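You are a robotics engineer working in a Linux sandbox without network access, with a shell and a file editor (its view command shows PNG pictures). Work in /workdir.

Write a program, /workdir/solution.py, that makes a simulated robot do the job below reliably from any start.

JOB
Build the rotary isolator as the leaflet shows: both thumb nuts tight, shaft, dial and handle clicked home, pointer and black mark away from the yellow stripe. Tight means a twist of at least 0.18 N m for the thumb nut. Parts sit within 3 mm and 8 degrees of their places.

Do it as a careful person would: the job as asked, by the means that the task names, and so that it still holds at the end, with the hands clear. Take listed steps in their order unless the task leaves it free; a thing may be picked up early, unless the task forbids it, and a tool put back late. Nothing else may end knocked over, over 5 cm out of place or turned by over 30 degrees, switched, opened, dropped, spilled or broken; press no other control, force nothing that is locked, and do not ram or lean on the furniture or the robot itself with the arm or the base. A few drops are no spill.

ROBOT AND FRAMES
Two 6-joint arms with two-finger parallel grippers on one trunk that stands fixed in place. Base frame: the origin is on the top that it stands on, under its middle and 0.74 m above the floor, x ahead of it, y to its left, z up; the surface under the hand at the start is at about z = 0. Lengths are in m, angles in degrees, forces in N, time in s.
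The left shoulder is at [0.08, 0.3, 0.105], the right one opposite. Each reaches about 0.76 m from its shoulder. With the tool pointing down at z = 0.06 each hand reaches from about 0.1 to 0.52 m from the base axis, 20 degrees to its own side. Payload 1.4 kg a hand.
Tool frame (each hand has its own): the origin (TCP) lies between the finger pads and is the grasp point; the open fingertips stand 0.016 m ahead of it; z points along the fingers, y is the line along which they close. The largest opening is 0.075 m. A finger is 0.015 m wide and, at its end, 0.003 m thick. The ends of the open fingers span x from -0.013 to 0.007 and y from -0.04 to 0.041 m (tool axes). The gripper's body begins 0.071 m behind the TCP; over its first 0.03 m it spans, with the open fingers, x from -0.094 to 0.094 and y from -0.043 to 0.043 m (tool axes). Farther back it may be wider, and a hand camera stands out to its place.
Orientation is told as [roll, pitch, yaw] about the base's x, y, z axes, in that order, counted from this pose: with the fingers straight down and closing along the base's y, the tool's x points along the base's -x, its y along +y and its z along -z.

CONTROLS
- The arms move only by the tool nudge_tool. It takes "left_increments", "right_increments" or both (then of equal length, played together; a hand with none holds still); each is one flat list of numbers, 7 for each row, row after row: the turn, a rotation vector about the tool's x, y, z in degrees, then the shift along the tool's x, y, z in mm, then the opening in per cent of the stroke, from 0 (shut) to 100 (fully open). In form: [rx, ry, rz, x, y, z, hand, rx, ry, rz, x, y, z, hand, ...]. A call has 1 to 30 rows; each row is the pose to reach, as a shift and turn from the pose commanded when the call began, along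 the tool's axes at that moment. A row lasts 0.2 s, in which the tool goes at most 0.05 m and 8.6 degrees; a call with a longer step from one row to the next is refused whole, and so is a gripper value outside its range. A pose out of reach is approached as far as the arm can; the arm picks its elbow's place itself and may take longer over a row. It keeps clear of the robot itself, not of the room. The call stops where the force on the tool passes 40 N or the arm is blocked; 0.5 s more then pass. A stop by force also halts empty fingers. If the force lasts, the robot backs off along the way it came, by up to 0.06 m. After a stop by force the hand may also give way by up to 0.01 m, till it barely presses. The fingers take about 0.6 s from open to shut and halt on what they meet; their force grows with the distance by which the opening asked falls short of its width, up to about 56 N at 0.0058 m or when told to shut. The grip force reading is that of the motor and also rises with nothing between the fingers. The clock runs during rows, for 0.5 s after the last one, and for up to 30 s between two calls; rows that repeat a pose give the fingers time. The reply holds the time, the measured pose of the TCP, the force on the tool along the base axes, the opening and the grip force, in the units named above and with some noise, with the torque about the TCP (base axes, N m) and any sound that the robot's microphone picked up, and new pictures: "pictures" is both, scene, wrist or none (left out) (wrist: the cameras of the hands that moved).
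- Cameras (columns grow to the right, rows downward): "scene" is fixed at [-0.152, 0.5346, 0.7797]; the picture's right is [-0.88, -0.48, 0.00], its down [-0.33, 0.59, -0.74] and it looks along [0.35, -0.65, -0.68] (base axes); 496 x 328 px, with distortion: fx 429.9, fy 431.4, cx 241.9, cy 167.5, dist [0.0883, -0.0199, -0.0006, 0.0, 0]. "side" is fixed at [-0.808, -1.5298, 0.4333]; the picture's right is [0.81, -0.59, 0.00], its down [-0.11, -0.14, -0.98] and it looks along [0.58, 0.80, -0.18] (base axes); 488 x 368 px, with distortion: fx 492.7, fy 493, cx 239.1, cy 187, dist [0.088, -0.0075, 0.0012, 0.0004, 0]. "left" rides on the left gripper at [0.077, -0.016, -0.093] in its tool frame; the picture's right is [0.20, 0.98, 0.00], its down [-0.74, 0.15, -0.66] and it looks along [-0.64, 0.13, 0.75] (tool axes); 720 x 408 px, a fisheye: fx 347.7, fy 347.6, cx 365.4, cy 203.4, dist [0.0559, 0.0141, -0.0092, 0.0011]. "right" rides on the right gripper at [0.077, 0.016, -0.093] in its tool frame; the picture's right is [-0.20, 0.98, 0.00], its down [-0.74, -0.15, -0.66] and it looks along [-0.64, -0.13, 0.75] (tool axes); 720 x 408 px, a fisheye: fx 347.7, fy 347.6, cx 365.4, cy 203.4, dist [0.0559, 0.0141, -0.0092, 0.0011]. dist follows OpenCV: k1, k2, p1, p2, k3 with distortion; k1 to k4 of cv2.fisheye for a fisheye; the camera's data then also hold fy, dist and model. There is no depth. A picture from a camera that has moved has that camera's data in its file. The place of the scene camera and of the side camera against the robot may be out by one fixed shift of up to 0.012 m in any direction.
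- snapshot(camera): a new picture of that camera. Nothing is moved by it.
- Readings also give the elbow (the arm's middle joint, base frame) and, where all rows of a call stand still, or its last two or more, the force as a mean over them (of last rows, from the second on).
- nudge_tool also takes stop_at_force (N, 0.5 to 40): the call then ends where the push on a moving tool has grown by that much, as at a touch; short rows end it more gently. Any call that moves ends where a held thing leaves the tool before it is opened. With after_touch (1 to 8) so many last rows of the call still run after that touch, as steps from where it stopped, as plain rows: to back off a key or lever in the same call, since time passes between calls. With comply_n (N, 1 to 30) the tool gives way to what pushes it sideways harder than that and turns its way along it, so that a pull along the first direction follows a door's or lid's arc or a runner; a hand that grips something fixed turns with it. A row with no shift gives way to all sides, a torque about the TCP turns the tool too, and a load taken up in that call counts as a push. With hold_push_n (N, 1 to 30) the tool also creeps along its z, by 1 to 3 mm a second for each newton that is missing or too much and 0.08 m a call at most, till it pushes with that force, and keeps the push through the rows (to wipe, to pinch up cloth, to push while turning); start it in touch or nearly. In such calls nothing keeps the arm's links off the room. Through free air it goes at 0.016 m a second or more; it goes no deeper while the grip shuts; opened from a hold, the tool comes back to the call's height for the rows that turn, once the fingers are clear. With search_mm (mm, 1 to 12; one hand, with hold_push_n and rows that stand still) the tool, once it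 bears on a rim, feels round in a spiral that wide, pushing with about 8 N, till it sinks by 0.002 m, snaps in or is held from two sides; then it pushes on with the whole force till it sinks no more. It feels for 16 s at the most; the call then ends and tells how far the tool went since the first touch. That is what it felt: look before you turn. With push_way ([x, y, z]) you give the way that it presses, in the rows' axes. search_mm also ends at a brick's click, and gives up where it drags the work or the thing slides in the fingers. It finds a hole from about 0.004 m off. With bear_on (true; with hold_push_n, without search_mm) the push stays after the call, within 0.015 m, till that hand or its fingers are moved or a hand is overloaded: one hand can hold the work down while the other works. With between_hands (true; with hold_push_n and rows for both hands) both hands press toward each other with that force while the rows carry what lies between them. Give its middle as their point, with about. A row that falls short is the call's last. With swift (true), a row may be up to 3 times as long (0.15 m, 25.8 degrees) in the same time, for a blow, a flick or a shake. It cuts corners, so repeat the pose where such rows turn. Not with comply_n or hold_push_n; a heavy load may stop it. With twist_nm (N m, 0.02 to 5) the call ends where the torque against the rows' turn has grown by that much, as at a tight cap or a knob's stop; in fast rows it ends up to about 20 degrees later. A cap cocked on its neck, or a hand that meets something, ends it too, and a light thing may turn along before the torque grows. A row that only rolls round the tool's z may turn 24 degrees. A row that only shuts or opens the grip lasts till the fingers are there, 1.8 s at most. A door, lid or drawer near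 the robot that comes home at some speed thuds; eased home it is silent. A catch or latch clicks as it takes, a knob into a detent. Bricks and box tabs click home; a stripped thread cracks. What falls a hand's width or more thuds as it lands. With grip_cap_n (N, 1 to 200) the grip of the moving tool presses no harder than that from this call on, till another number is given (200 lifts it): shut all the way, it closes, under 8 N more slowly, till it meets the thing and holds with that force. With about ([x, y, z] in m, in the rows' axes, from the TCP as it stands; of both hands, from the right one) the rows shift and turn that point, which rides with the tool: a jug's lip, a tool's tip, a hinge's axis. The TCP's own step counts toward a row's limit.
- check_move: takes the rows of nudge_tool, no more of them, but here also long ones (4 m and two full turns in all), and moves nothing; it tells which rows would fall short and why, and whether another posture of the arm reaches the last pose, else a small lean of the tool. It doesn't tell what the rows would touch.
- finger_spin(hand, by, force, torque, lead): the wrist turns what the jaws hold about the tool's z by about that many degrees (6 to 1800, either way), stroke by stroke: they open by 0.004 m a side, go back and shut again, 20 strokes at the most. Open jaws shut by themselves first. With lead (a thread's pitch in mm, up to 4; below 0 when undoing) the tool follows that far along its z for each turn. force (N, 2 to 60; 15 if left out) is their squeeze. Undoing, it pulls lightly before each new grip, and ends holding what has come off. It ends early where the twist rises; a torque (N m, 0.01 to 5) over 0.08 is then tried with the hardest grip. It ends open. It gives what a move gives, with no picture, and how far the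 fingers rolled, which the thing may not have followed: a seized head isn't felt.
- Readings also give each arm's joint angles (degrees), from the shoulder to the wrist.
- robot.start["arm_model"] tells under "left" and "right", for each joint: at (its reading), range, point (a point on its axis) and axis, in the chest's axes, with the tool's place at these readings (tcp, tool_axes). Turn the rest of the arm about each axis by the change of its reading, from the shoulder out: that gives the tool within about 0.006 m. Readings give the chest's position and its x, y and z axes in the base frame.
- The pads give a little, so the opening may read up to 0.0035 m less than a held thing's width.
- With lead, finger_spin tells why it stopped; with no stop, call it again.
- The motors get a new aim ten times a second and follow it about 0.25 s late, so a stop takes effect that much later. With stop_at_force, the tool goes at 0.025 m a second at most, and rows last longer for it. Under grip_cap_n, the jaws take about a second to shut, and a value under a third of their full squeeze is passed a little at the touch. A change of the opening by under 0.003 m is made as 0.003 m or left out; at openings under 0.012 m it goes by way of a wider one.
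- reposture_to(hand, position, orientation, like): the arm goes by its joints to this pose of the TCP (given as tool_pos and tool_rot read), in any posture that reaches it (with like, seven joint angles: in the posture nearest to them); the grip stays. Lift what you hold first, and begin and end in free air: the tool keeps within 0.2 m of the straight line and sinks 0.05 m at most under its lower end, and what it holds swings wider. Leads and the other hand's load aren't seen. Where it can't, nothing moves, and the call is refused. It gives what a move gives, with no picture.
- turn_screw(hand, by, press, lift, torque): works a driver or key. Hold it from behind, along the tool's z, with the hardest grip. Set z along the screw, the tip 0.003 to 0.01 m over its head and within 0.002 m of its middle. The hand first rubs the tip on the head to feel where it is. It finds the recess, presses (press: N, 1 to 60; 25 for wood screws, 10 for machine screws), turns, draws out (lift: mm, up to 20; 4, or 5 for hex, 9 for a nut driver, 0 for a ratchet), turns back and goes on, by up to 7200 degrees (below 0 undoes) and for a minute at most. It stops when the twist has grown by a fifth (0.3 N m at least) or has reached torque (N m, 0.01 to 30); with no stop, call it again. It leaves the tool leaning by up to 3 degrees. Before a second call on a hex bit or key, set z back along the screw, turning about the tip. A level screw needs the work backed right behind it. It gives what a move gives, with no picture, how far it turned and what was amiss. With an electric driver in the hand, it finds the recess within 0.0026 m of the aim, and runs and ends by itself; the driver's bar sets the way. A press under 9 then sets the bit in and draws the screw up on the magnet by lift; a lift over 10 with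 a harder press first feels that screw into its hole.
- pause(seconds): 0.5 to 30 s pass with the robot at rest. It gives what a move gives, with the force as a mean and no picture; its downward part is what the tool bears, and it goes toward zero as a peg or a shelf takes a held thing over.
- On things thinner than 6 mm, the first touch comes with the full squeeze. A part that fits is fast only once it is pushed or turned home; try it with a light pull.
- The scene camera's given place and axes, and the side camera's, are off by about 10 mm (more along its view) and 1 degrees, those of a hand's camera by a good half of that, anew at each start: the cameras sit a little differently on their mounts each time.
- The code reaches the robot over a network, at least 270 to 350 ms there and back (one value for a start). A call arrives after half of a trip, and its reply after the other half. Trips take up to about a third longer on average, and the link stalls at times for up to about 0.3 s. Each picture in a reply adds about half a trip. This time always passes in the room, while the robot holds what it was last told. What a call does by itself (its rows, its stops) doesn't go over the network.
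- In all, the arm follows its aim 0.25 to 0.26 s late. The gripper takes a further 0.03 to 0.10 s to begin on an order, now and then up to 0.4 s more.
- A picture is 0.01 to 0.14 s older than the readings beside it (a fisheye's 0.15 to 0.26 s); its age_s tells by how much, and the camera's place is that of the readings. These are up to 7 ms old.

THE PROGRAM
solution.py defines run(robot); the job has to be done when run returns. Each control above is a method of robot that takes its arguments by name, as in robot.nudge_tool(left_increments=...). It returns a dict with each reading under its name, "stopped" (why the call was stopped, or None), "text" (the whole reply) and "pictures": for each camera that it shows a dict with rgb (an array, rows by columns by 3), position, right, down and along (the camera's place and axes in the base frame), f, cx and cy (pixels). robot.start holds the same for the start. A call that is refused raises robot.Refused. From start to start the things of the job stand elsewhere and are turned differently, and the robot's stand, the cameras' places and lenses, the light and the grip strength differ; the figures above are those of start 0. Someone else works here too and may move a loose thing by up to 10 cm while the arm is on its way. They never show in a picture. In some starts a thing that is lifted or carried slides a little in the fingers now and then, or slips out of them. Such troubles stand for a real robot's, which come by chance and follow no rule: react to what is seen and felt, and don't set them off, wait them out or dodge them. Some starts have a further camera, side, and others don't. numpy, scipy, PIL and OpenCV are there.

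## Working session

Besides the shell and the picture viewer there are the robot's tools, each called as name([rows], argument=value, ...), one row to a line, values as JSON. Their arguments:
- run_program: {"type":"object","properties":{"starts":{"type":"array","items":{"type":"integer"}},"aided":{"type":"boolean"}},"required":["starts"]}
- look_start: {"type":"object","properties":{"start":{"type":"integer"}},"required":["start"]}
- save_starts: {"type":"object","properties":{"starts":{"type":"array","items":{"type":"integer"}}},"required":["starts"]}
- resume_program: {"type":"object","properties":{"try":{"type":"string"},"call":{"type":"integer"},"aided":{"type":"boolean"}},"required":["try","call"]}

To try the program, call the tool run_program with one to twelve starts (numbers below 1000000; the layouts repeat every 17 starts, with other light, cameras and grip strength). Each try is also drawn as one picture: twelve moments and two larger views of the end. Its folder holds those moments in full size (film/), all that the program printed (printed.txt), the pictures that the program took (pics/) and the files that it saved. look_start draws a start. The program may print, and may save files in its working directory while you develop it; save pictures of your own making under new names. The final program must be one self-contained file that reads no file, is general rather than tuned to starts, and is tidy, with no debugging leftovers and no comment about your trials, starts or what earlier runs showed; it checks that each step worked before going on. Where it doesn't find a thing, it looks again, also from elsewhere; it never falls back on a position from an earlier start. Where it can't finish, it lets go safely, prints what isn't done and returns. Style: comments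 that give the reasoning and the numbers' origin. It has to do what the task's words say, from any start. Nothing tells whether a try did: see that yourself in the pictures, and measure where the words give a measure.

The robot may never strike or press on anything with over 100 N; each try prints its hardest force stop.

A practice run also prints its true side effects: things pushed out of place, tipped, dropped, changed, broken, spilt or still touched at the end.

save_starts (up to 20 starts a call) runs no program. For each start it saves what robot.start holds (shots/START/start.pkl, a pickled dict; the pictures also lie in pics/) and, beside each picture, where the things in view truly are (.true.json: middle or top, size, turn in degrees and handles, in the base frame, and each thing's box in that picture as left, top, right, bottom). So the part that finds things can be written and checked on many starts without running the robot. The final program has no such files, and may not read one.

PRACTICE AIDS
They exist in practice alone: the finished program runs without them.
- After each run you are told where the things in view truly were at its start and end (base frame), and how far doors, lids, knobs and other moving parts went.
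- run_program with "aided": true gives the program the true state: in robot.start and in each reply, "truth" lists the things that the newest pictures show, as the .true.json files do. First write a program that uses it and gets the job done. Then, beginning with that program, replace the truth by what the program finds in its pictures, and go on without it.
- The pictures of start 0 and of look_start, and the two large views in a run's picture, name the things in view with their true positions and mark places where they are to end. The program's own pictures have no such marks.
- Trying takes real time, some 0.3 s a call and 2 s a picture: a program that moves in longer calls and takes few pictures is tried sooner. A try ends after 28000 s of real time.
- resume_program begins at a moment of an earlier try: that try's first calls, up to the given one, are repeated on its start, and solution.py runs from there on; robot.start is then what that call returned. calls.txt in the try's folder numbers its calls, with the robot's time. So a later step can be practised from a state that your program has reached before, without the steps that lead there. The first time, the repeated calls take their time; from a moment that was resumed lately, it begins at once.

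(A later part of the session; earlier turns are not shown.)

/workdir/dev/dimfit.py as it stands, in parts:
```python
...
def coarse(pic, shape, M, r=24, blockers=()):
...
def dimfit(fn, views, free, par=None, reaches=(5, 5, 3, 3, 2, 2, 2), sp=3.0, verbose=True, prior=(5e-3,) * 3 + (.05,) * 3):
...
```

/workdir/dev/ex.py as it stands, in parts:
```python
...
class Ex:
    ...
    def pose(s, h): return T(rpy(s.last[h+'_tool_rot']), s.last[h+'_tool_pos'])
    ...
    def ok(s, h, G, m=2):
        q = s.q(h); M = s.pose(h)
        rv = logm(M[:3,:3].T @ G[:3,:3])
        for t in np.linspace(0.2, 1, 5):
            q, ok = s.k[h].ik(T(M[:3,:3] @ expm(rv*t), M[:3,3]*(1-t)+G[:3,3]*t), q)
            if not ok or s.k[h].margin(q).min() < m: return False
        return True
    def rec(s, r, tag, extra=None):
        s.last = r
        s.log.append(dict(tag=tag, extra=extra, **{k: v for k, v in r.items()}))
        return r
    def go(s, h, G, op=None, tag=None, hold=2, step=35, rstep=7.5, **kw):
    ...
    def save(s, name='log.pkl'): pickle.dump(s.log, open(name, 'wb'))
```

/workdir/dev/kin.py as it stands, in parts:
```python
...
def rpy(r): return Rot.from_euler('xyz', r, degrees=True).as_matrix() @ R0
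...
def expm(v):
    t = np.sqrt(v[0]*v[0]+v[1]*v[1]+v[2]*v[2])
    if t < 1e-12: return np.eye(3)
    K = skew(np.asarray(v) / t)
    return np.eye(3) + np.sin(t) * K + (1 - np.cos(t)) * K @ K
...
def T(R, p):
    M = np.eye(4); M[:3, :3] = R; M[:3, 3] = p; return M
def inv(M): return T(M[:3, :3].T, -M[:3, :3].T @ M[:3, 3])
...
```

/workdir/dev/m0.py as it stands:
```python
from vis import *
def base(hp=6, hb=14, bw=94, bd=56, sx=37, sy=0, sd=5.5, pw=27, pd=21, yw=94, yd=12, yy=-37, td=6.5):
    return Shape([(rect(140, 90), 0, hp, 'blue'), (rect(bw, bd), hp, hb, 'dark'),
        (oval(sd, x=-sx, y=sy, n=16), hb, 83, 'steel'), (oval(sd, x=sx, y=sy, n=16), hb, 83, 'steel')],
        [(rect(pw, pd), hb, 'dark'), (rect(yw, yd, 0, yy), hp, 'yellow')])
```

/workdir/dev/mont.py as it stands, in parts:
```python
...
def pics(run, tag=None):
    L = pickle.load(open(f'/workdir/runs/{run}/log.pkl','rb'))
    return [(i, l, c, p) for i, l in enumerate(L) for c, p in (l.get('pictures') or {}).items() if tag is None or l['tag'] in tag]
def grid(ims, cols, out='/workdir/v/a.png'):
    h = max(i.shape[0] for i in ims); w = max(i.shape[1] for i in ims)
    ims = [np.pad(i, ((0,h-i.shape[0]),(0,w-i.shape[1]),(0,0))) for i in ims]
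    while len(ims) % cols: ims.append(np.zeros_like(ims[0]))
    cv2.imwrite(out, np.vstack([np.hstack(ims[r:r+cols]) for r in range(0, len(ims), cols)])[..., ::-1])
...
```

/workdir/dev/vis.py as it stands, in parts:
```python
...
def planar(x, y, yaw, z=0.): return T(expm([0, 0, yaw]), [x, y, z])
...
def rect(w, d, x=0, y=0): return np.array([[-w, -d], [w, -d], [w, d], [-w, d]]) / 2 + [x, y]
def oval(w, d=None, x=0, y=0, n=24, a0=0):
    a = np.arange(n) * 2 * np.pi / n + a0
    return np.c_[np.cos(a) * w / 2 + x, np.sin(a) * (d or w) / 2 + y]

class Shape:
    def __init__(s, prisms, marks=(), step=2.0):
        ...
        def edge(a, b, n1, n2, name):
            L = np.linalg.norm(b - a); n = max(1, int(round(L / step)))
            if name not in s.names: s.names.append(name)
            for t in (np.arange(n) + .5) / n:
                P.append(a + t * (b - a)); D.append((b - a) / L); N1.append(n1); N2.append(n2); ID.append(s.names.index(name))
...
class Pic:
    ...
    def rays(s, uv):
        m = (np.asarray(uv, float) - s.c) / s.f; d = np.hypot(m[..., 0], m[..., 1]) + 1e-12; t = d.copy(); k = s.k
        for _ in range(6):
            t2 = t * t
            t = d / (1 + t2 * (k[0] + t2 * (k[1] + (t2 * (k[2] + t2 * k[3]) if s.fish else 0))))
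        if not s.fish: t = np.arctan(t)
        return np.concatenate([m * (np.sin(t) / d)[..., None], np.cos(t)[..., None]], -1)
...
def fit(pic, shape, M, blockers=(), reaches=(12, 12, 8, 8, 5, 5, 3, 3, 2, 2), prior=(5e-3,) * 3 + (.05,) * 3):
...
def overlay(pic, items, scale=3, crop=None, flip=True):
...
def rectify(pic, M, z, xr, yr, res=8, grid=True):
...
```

View /workdir/v/a.png

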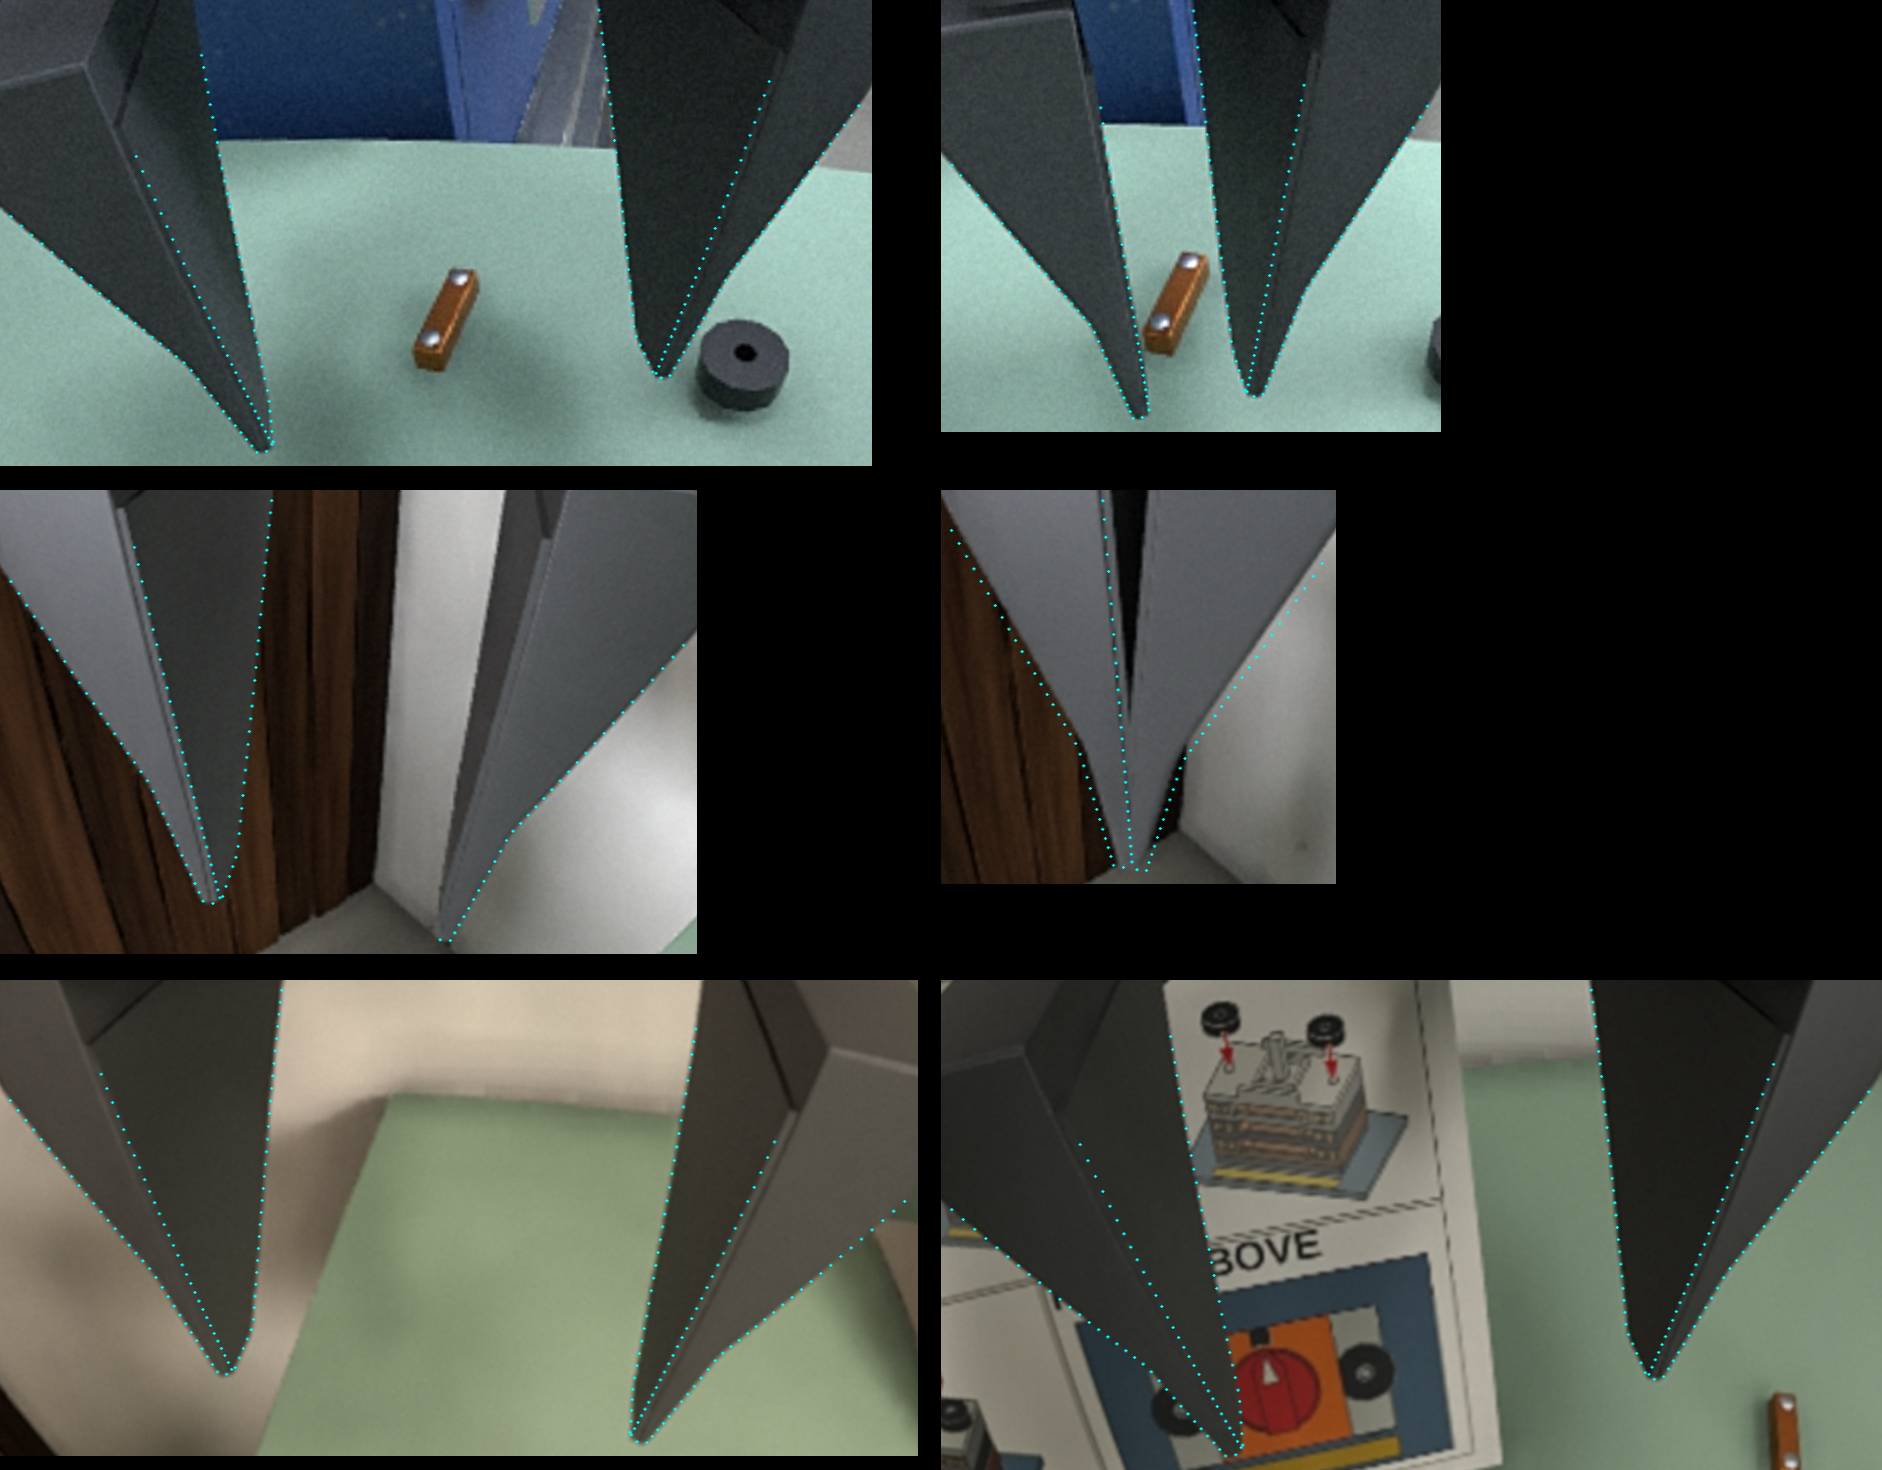

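```bash
cd /workdir/dev; cat >> m0.py <<'EOF'
def deck(hf=4, bw=19, sx=38, hd=7.5, cd=13, W=94, D=56, H=16):
    return Shape([(rect(W, D), 0, hf, 'a'), (rect(bw, D, W/2 - bw / 2), hf, H, 'a'), (rect(bw, D, bw / 2 - W/2), hf, H, 'a')],
        [(oval(hd, x=sx), H, 'a'), (oval(hd, x=-sx), H, 'a'), (oval(cd), hf, 'a')])
def plate(h=5, sx=38, hd=7, cd=12, rw=46, rt=4, fo=31, fi=26, fh=9, H=13):
    t = (fo - fi) / 2; m = (fo + fi) / 4
    return Shape([(rect(94, 56), 0, h, 'a'), (rect(rw, rt, 0, 28 - rt / 2), h, H, 'a'), (rect(rw, rt, 0, rt / 2 - 28), h, H, 'a'),
        (rect(fo, t, 0, m), h, fh, 'a'), (rect(fo, t, 0, -m), h, fh, 'a'), (rect(t, fi, m), h, fh, 'a'), (rect(t, fi, -m), h, fh, 'a')],
        [(oval(hd, x=sx), h, 'a'), (oval(hd, x=-sx), h, 'a'), (oval(cd), h, 'a')])
def cam(w=19, d=26, h=11, s=9, my=9.5, mw=4, md=4.5):
    return Shape([(oval(w, d, n=32), 0, h, 'a')], [(rect(s, s), h, 'a'), (rect(mw, md, 0, my), h, 'r'), (rect(mw, md, 0, -my), h, 'r')], step=1)
def bridge(w=36, d=9, h=9, rx=13.5, rd=6):
    return Shape([(rect(w, d), 0, h, 'a')], [(oval(rd, x=rx, n=12), h, 'a'), (oval(rd, x=-rx, n=12), h, 'a')], step=1)
def nut(d=26, h=13, hd=6.5):
    return Shape([(oval(d, n=12), 0, h, 'a')], [(oval(hd, n=16), h, 'a')], step=1)
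def dial(w=56, H=24, t=8, b=24, hd=12, my=24, mw=8, md=8):
    return Shape([(rect(w, w), H - t, H, 'a'), (rect(b, b), 0, H - t, 'a')], [(oval(hd), H, 'a'), (rect(mw, md, 0, my), H, 'k')])
def handle(d=38, h=12, H=29, w=12, y0=-18, y1=11, y2=20, ty0=5, ty1=19, tw=7):
    return Shape([(oval(d, n=36), 0, h, 'a'), (np.array([[-w/2, y0], [w/2, y0], [w/2, y1], [0, y2], [-w/2, y1]]), h, H, 'a')], [(np.array([[-tw/2, ty0], [tw/2, ty0], [0, ty1]]), H, 'w')], step=1.3)
def shaft(fw=26, fd=20, fh=5, s=8, H=94):
    return Shape([(rect(fw, fd), 0, fh, 'a'), (rect(s, s), fh, H, 'a')], step=1.5)
EOF
cat > fitparts.py <<'EOF'
from m0 import *; from mont import *; from dimfit import *
import sys
def views(run, tag, fn, x, y, yaw, sel=None, r=50, par={}):
    V=[]; sh=fn(**par)
    for k,(_,l,c,p) in enumerate(pics(run,[tag])):
        if sel is not None and k not in sel: continue
        pic=Pic(p); M=inv(pic.told)@planar(x,y,np.radians(yaw)); best=None
        for dy in (-6,0,6):
          for s in (0.92,1,1.08):
            M1=M@planar(0,0,np.radians(dy)); M1[:3,3]*=s
            M1=coarse(pic,sh,M1,r); M1,inf=fit(pic,sh,M1,reaches=(6,6,4,4,3,3,2),prior=(.01,)*3+(.04,)*3)
            sc=(inf['w']*np.exp(-inf['off']**2)).mean()
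            if best is None or sc>best[0]: best=(sc,M1)
        V.append((pic,best[1]))
    return V
EOF
python3 - <<'EOF'
from fitparts import *
import pickle
V=views('003_start9','black',deck,.17,-.11,-134,r=30)+views('004_start2','brown',deck,.221,.074,133,r=40)
par,Ms=dimfit(deck,V,'hf bw sx hd cd D H'.split())
pickle.dump((V,Ms),open('deckV.pkl','wb'))
ims=[rectify(V[k][0],Ms[k],z,(-50,50),(-34,32),res=7.5) for k,z in ((0,7),(5,7),(8,7),(9,7))]
ims=[(255*(i/255.)**0.6).astype(np.uint8) for i in ims]
grid(ims,2)
V=views('003_start9','plate',plate,.302,.209,140,sel=range(5),r=30)+views('004_start2','plate',plate,.148,-.105,-103,r=40)
par,Ms=dimfit(plate,V,'h sx hd cd rw rt fo fi fh H'.split())
grid([overlay(V[k][0],[(plate(**par),Ms[k])],2.5,crop=8) for k in (1,5,7,8)],2,'/workdir/v/b.png')
EOF
```

```text
Traceback (most recent call last):
  File "<stdin>", line 4, in <module>
  File "/workdir/dev/dimfit.py", line 27, in dimfit
    dP.append((s2.P - sh.P) / h)
               ~~~~~^~~~~~
ValueError: operands could not be broadcast together with shapes (540,3) (544,3) 
```

View /workdir/v/a.png

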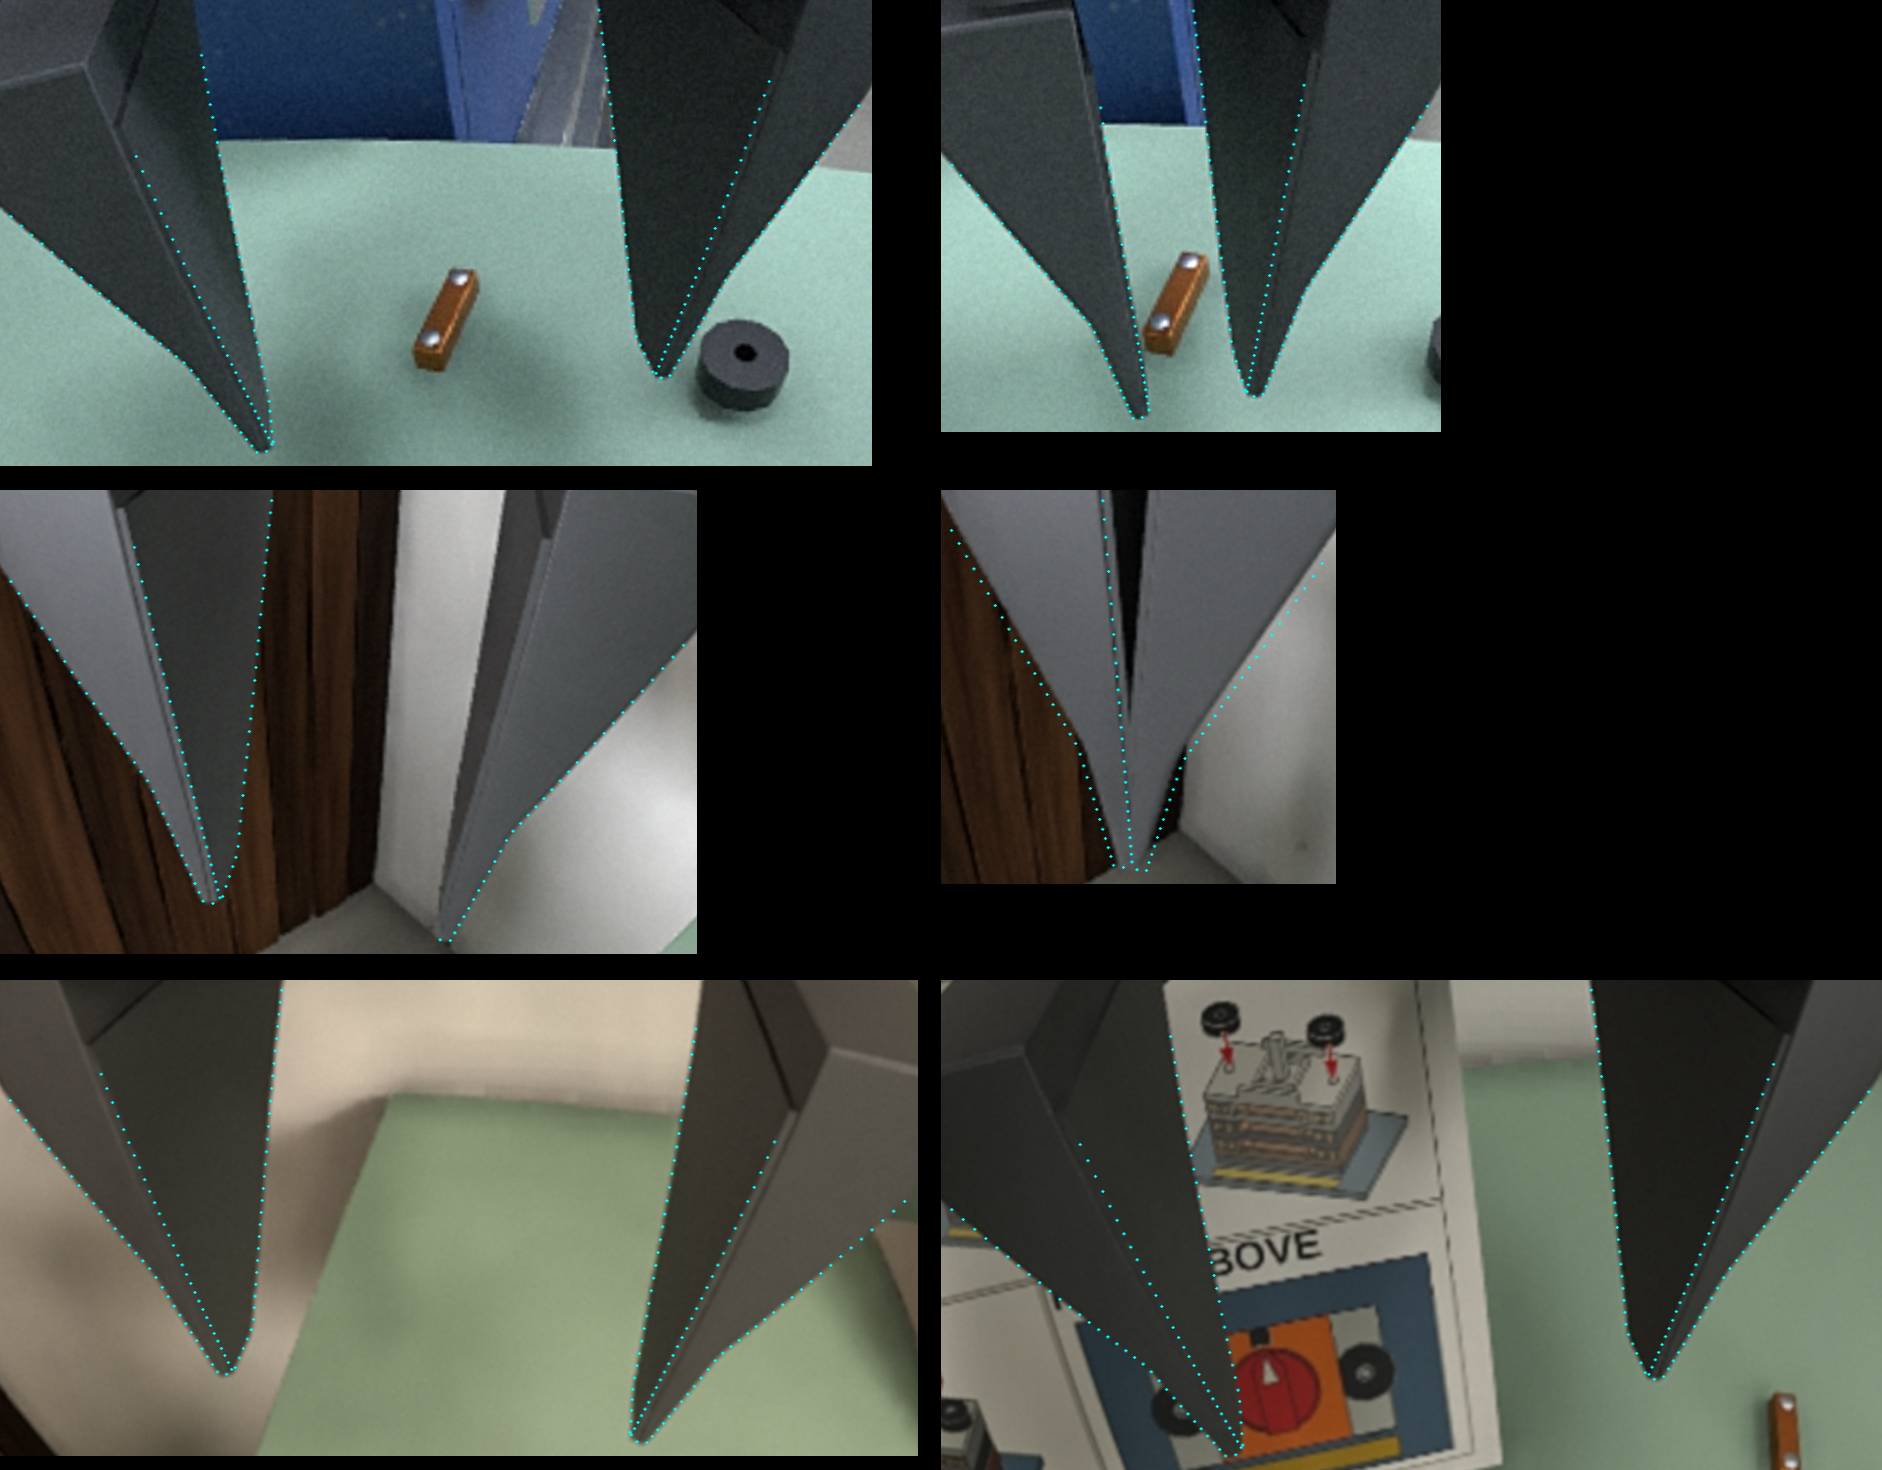

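View /workdir/v/b.png

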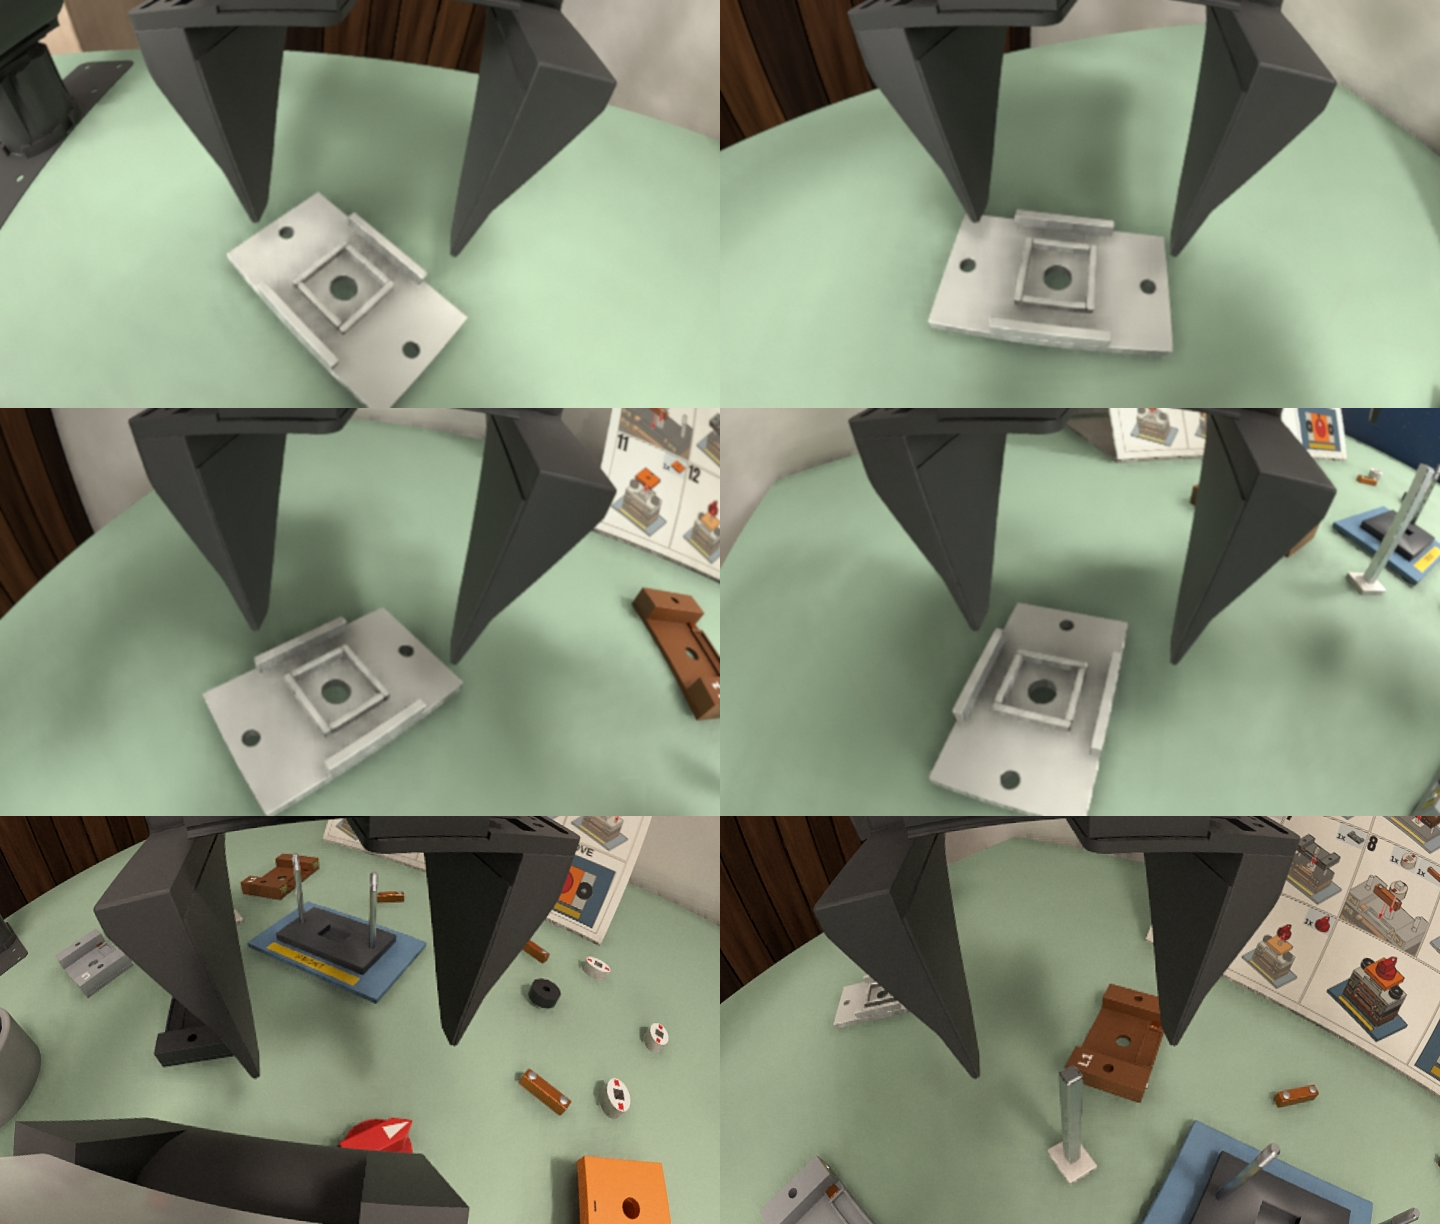

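```bash
cd /workdir/dev; sed -i 's|n = max(1, int(round(L / step)))|n = max(1, int(L / step + 0.437))|' vis.py; cat > t1.py <<'EOF'
from fitparts import *
import pickle
V=views('003_start9','black',deck,.17,-.11,-134,r=30)+views('004_start2','brown',deck,.221,.074,133,r=40)
par,Ms=dimfit(deck,V,'hf bw sx hd cd D H'.split(),verbose=False)
pickle.dump((V,Ms),open('deckV.pkl','wb'))
ims=[rectify(V[k][0],Ms[k],z,(-50,50),(-34,32),res=7.5) for k,z in ((0,7),(5,7),(8,7),(9,7))]
ims=[(255*(i/255.)**0.6).astype(np.uint8) for i in ims]
grid(ims,2)
V=views('003_start9','plate',plate,.302,.209,140,sel=range(5),r=30)+views('004_start2','plate',plate,.148,-.105,-103,r=40)
par,Ms=dimfit(plate,V,'h sx hd cd rw rt fo fi fh H'.split(),verbose=False)
grid([overlay(V[k][0],[(plate(**par),Ms[k])],2.5,crop=8) for k in (1,5,7,8)],2,'/workdir/v/b.png')
EOF
time python3 t1.py
```

```text
hf=3.58(0.13) bw=18.79(0.02) sx=38.06(0.03) hd=7.13(0.04) cd=11.85(0.06) D=55.82(0.05) H=15.51(0.13) mad 0.228
h=5.13(0.11) sx=37.99(0.03) hd=6.81(0.04) cd=11.74(0.07) rw=43.81(0.10) rt=3.90(0.03) fo=30.15(0.04) fi=25.05(0.05) fh=9.66(0.12) H=11.94(0.12) mad 0.216
real	0m43.049s
user	0m52.479s
sys	0m3.323s
```

View /workdir/v/a.png

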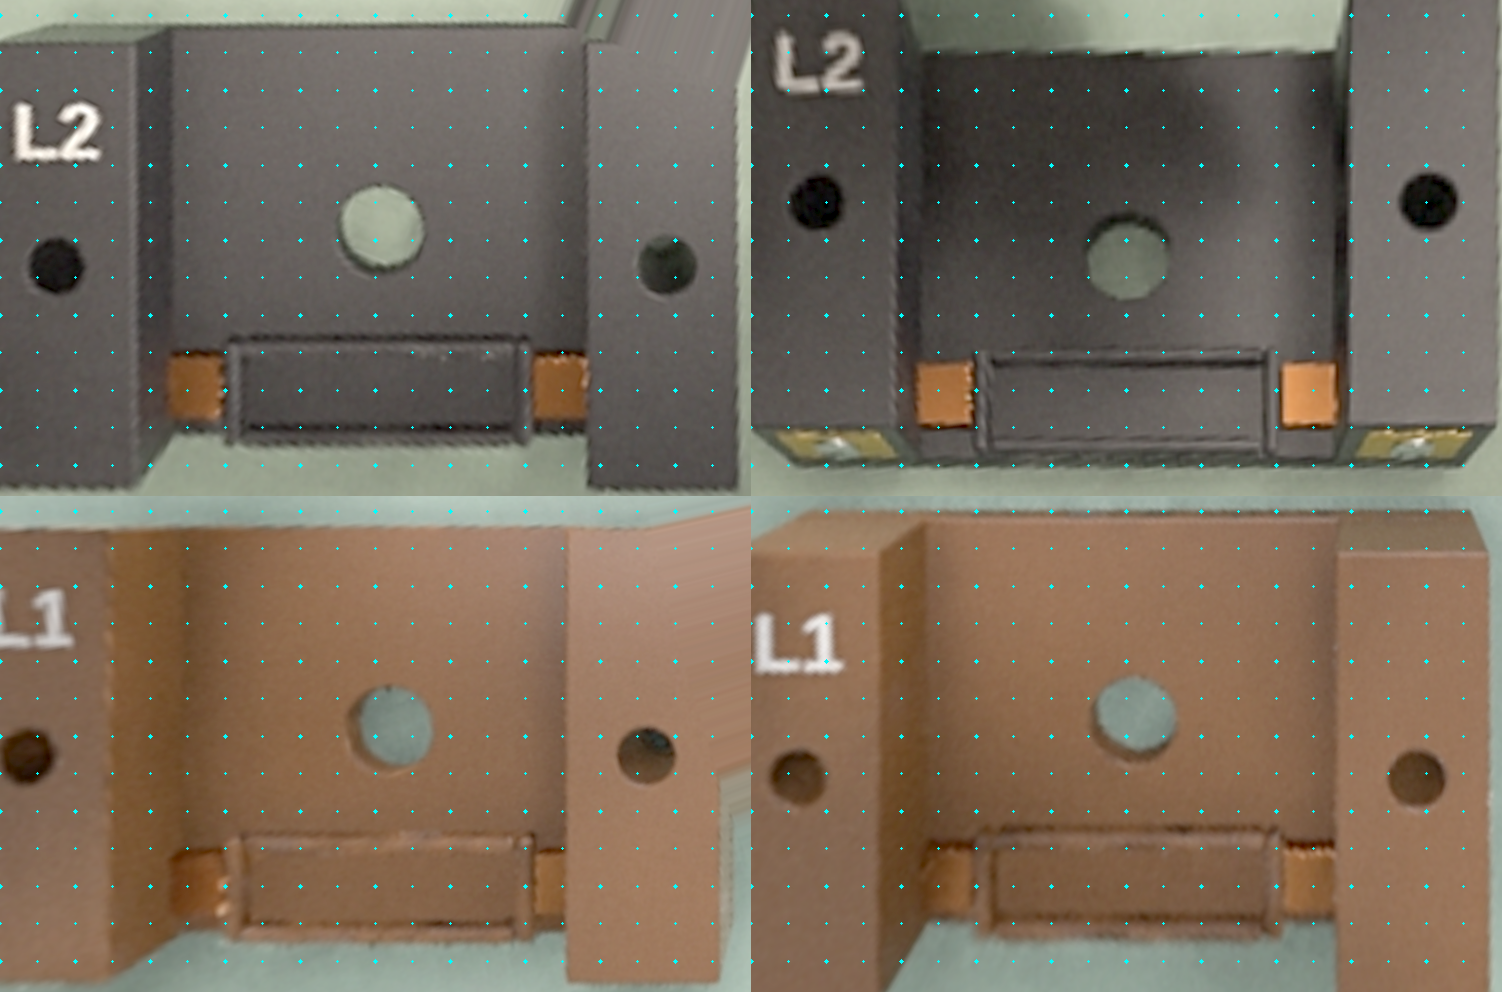

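View /workdir/v/b.png

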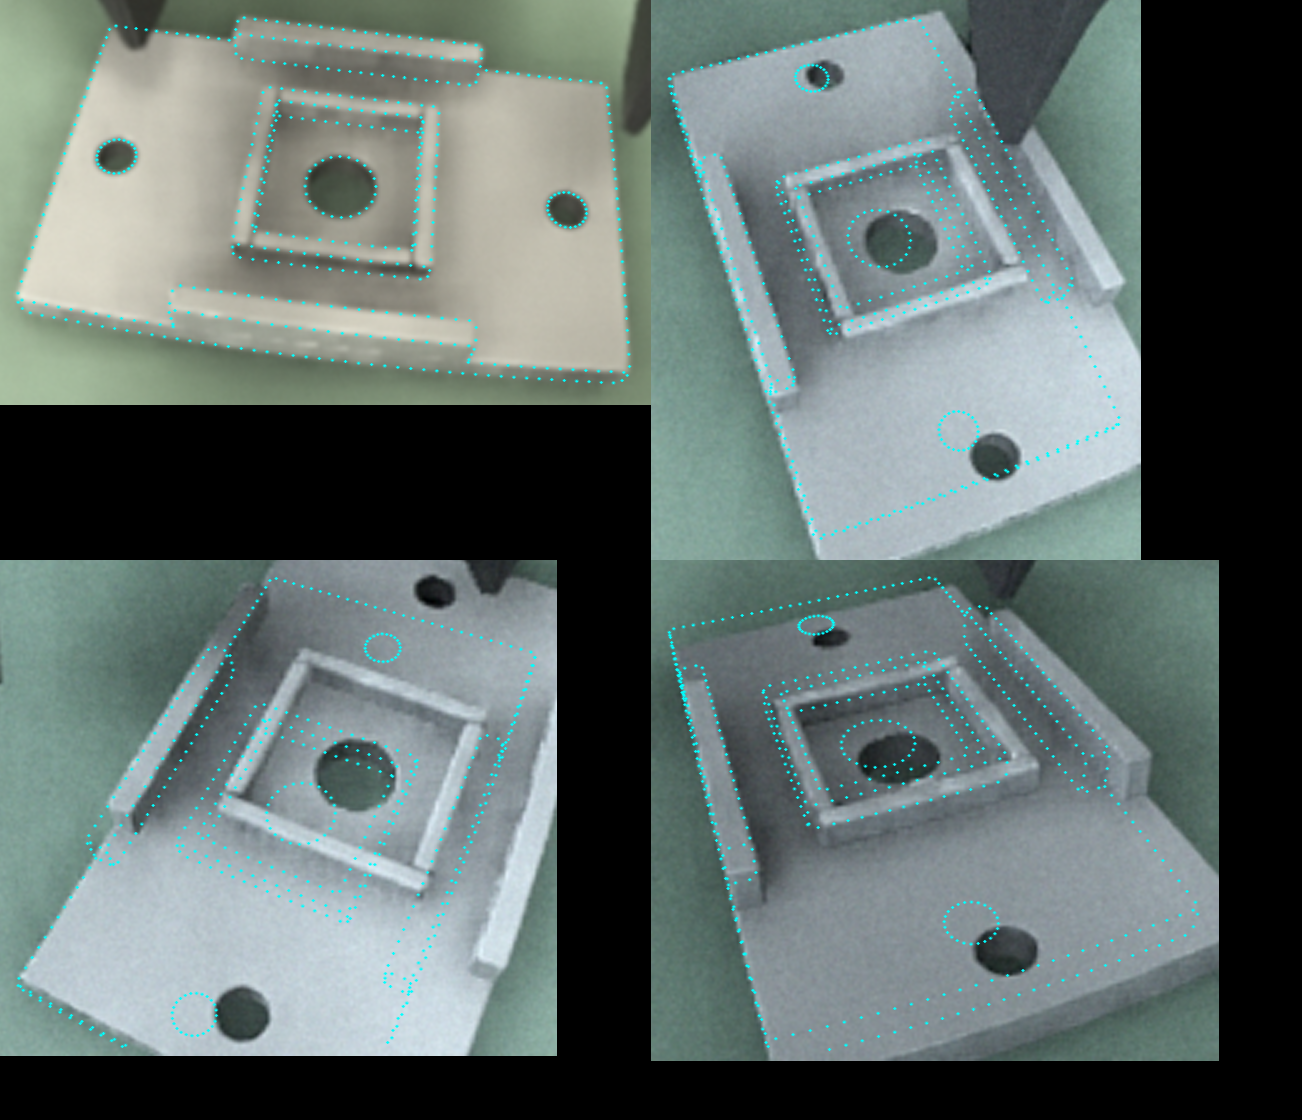

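```bash
cd /workdir; cat > solution.py <<'EOF'
import sys; sys.path.insert(0, '/workdir/dev')
from ex import *
from vis import Pic
def run(robot):
    e = Ex(robot); h = 'right'; rng = np.random.default_rng(1)
    b = [t for t in robot.start['truth'] if t['name'] == 'isolator base'][0]
    B = np.array(b['centre']) * [1, 1, 0]
    pic = Pic(robot.start['pictures'][h]); X = inv(e.pose(h)) @ pic.told
    e.rec(robot.start, 'start')
    e.go(h, T(rpy([0, -10, 0]), [0.33, -0.27, 0.155]))
    n = 0
    while n < 30:
        yaw = rng.uniform(-90, 150); R = rpy([0, 0, yaw]) @ expm(np.radians([rng.uniform(-15, 15), rng.uniform(-35, 12), 0]))
        z = rng.uniform(0.145, 0.22)
        d = R @ X[:3, :3] @ pic.rays(np.array([rng.uniform(180, 540), rng.uniform(70, 130)]))
        if d[2] > -0.5: continue
        c = R @ X[:3, 3]; cz = z + c[2]
        p = B + d * cz / d[2] - c
        G = T(R, p)
        if p[0] > 0.40 or np.hypot(p[0] - 0.06, p[1] + 0.3) < 0.16 or np.hypot(*(p + c)[:2]) < 0.15 or not e.ok(h, G): continue
        e.go(h, G, tag='cal', pictures='wrist', hold=3); n += 1
    e.go(h, T(rpy([0, -5, 45]), [B[0], B[1], 0.15]))
    e.go(h, T(rpy([0, 0, 90 if b['yaw'] < -60 else -45]), [B[0], B[1], 0.135]), tag='fr', pictures='wrist')
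    for ax in (3, 4, 5, 2):
        for sg, cnt in ((1, 8), (-1, 16), (1, 8)):
            for k in range(cnt):
                row = [0.] * 6 + [100]; row[ax] = sg * (0.75 if ax > 2 else 0.3)
                kw = dict(pictures='wrist') if k % 4 == 3 and ax != 5 else {}
                r = robot.nudge_tool(right_increments=row * 2, **kw); e.rec(r, 'fr', dict(row=row))
    e.save()
EOF
```

```text
(no output)
```

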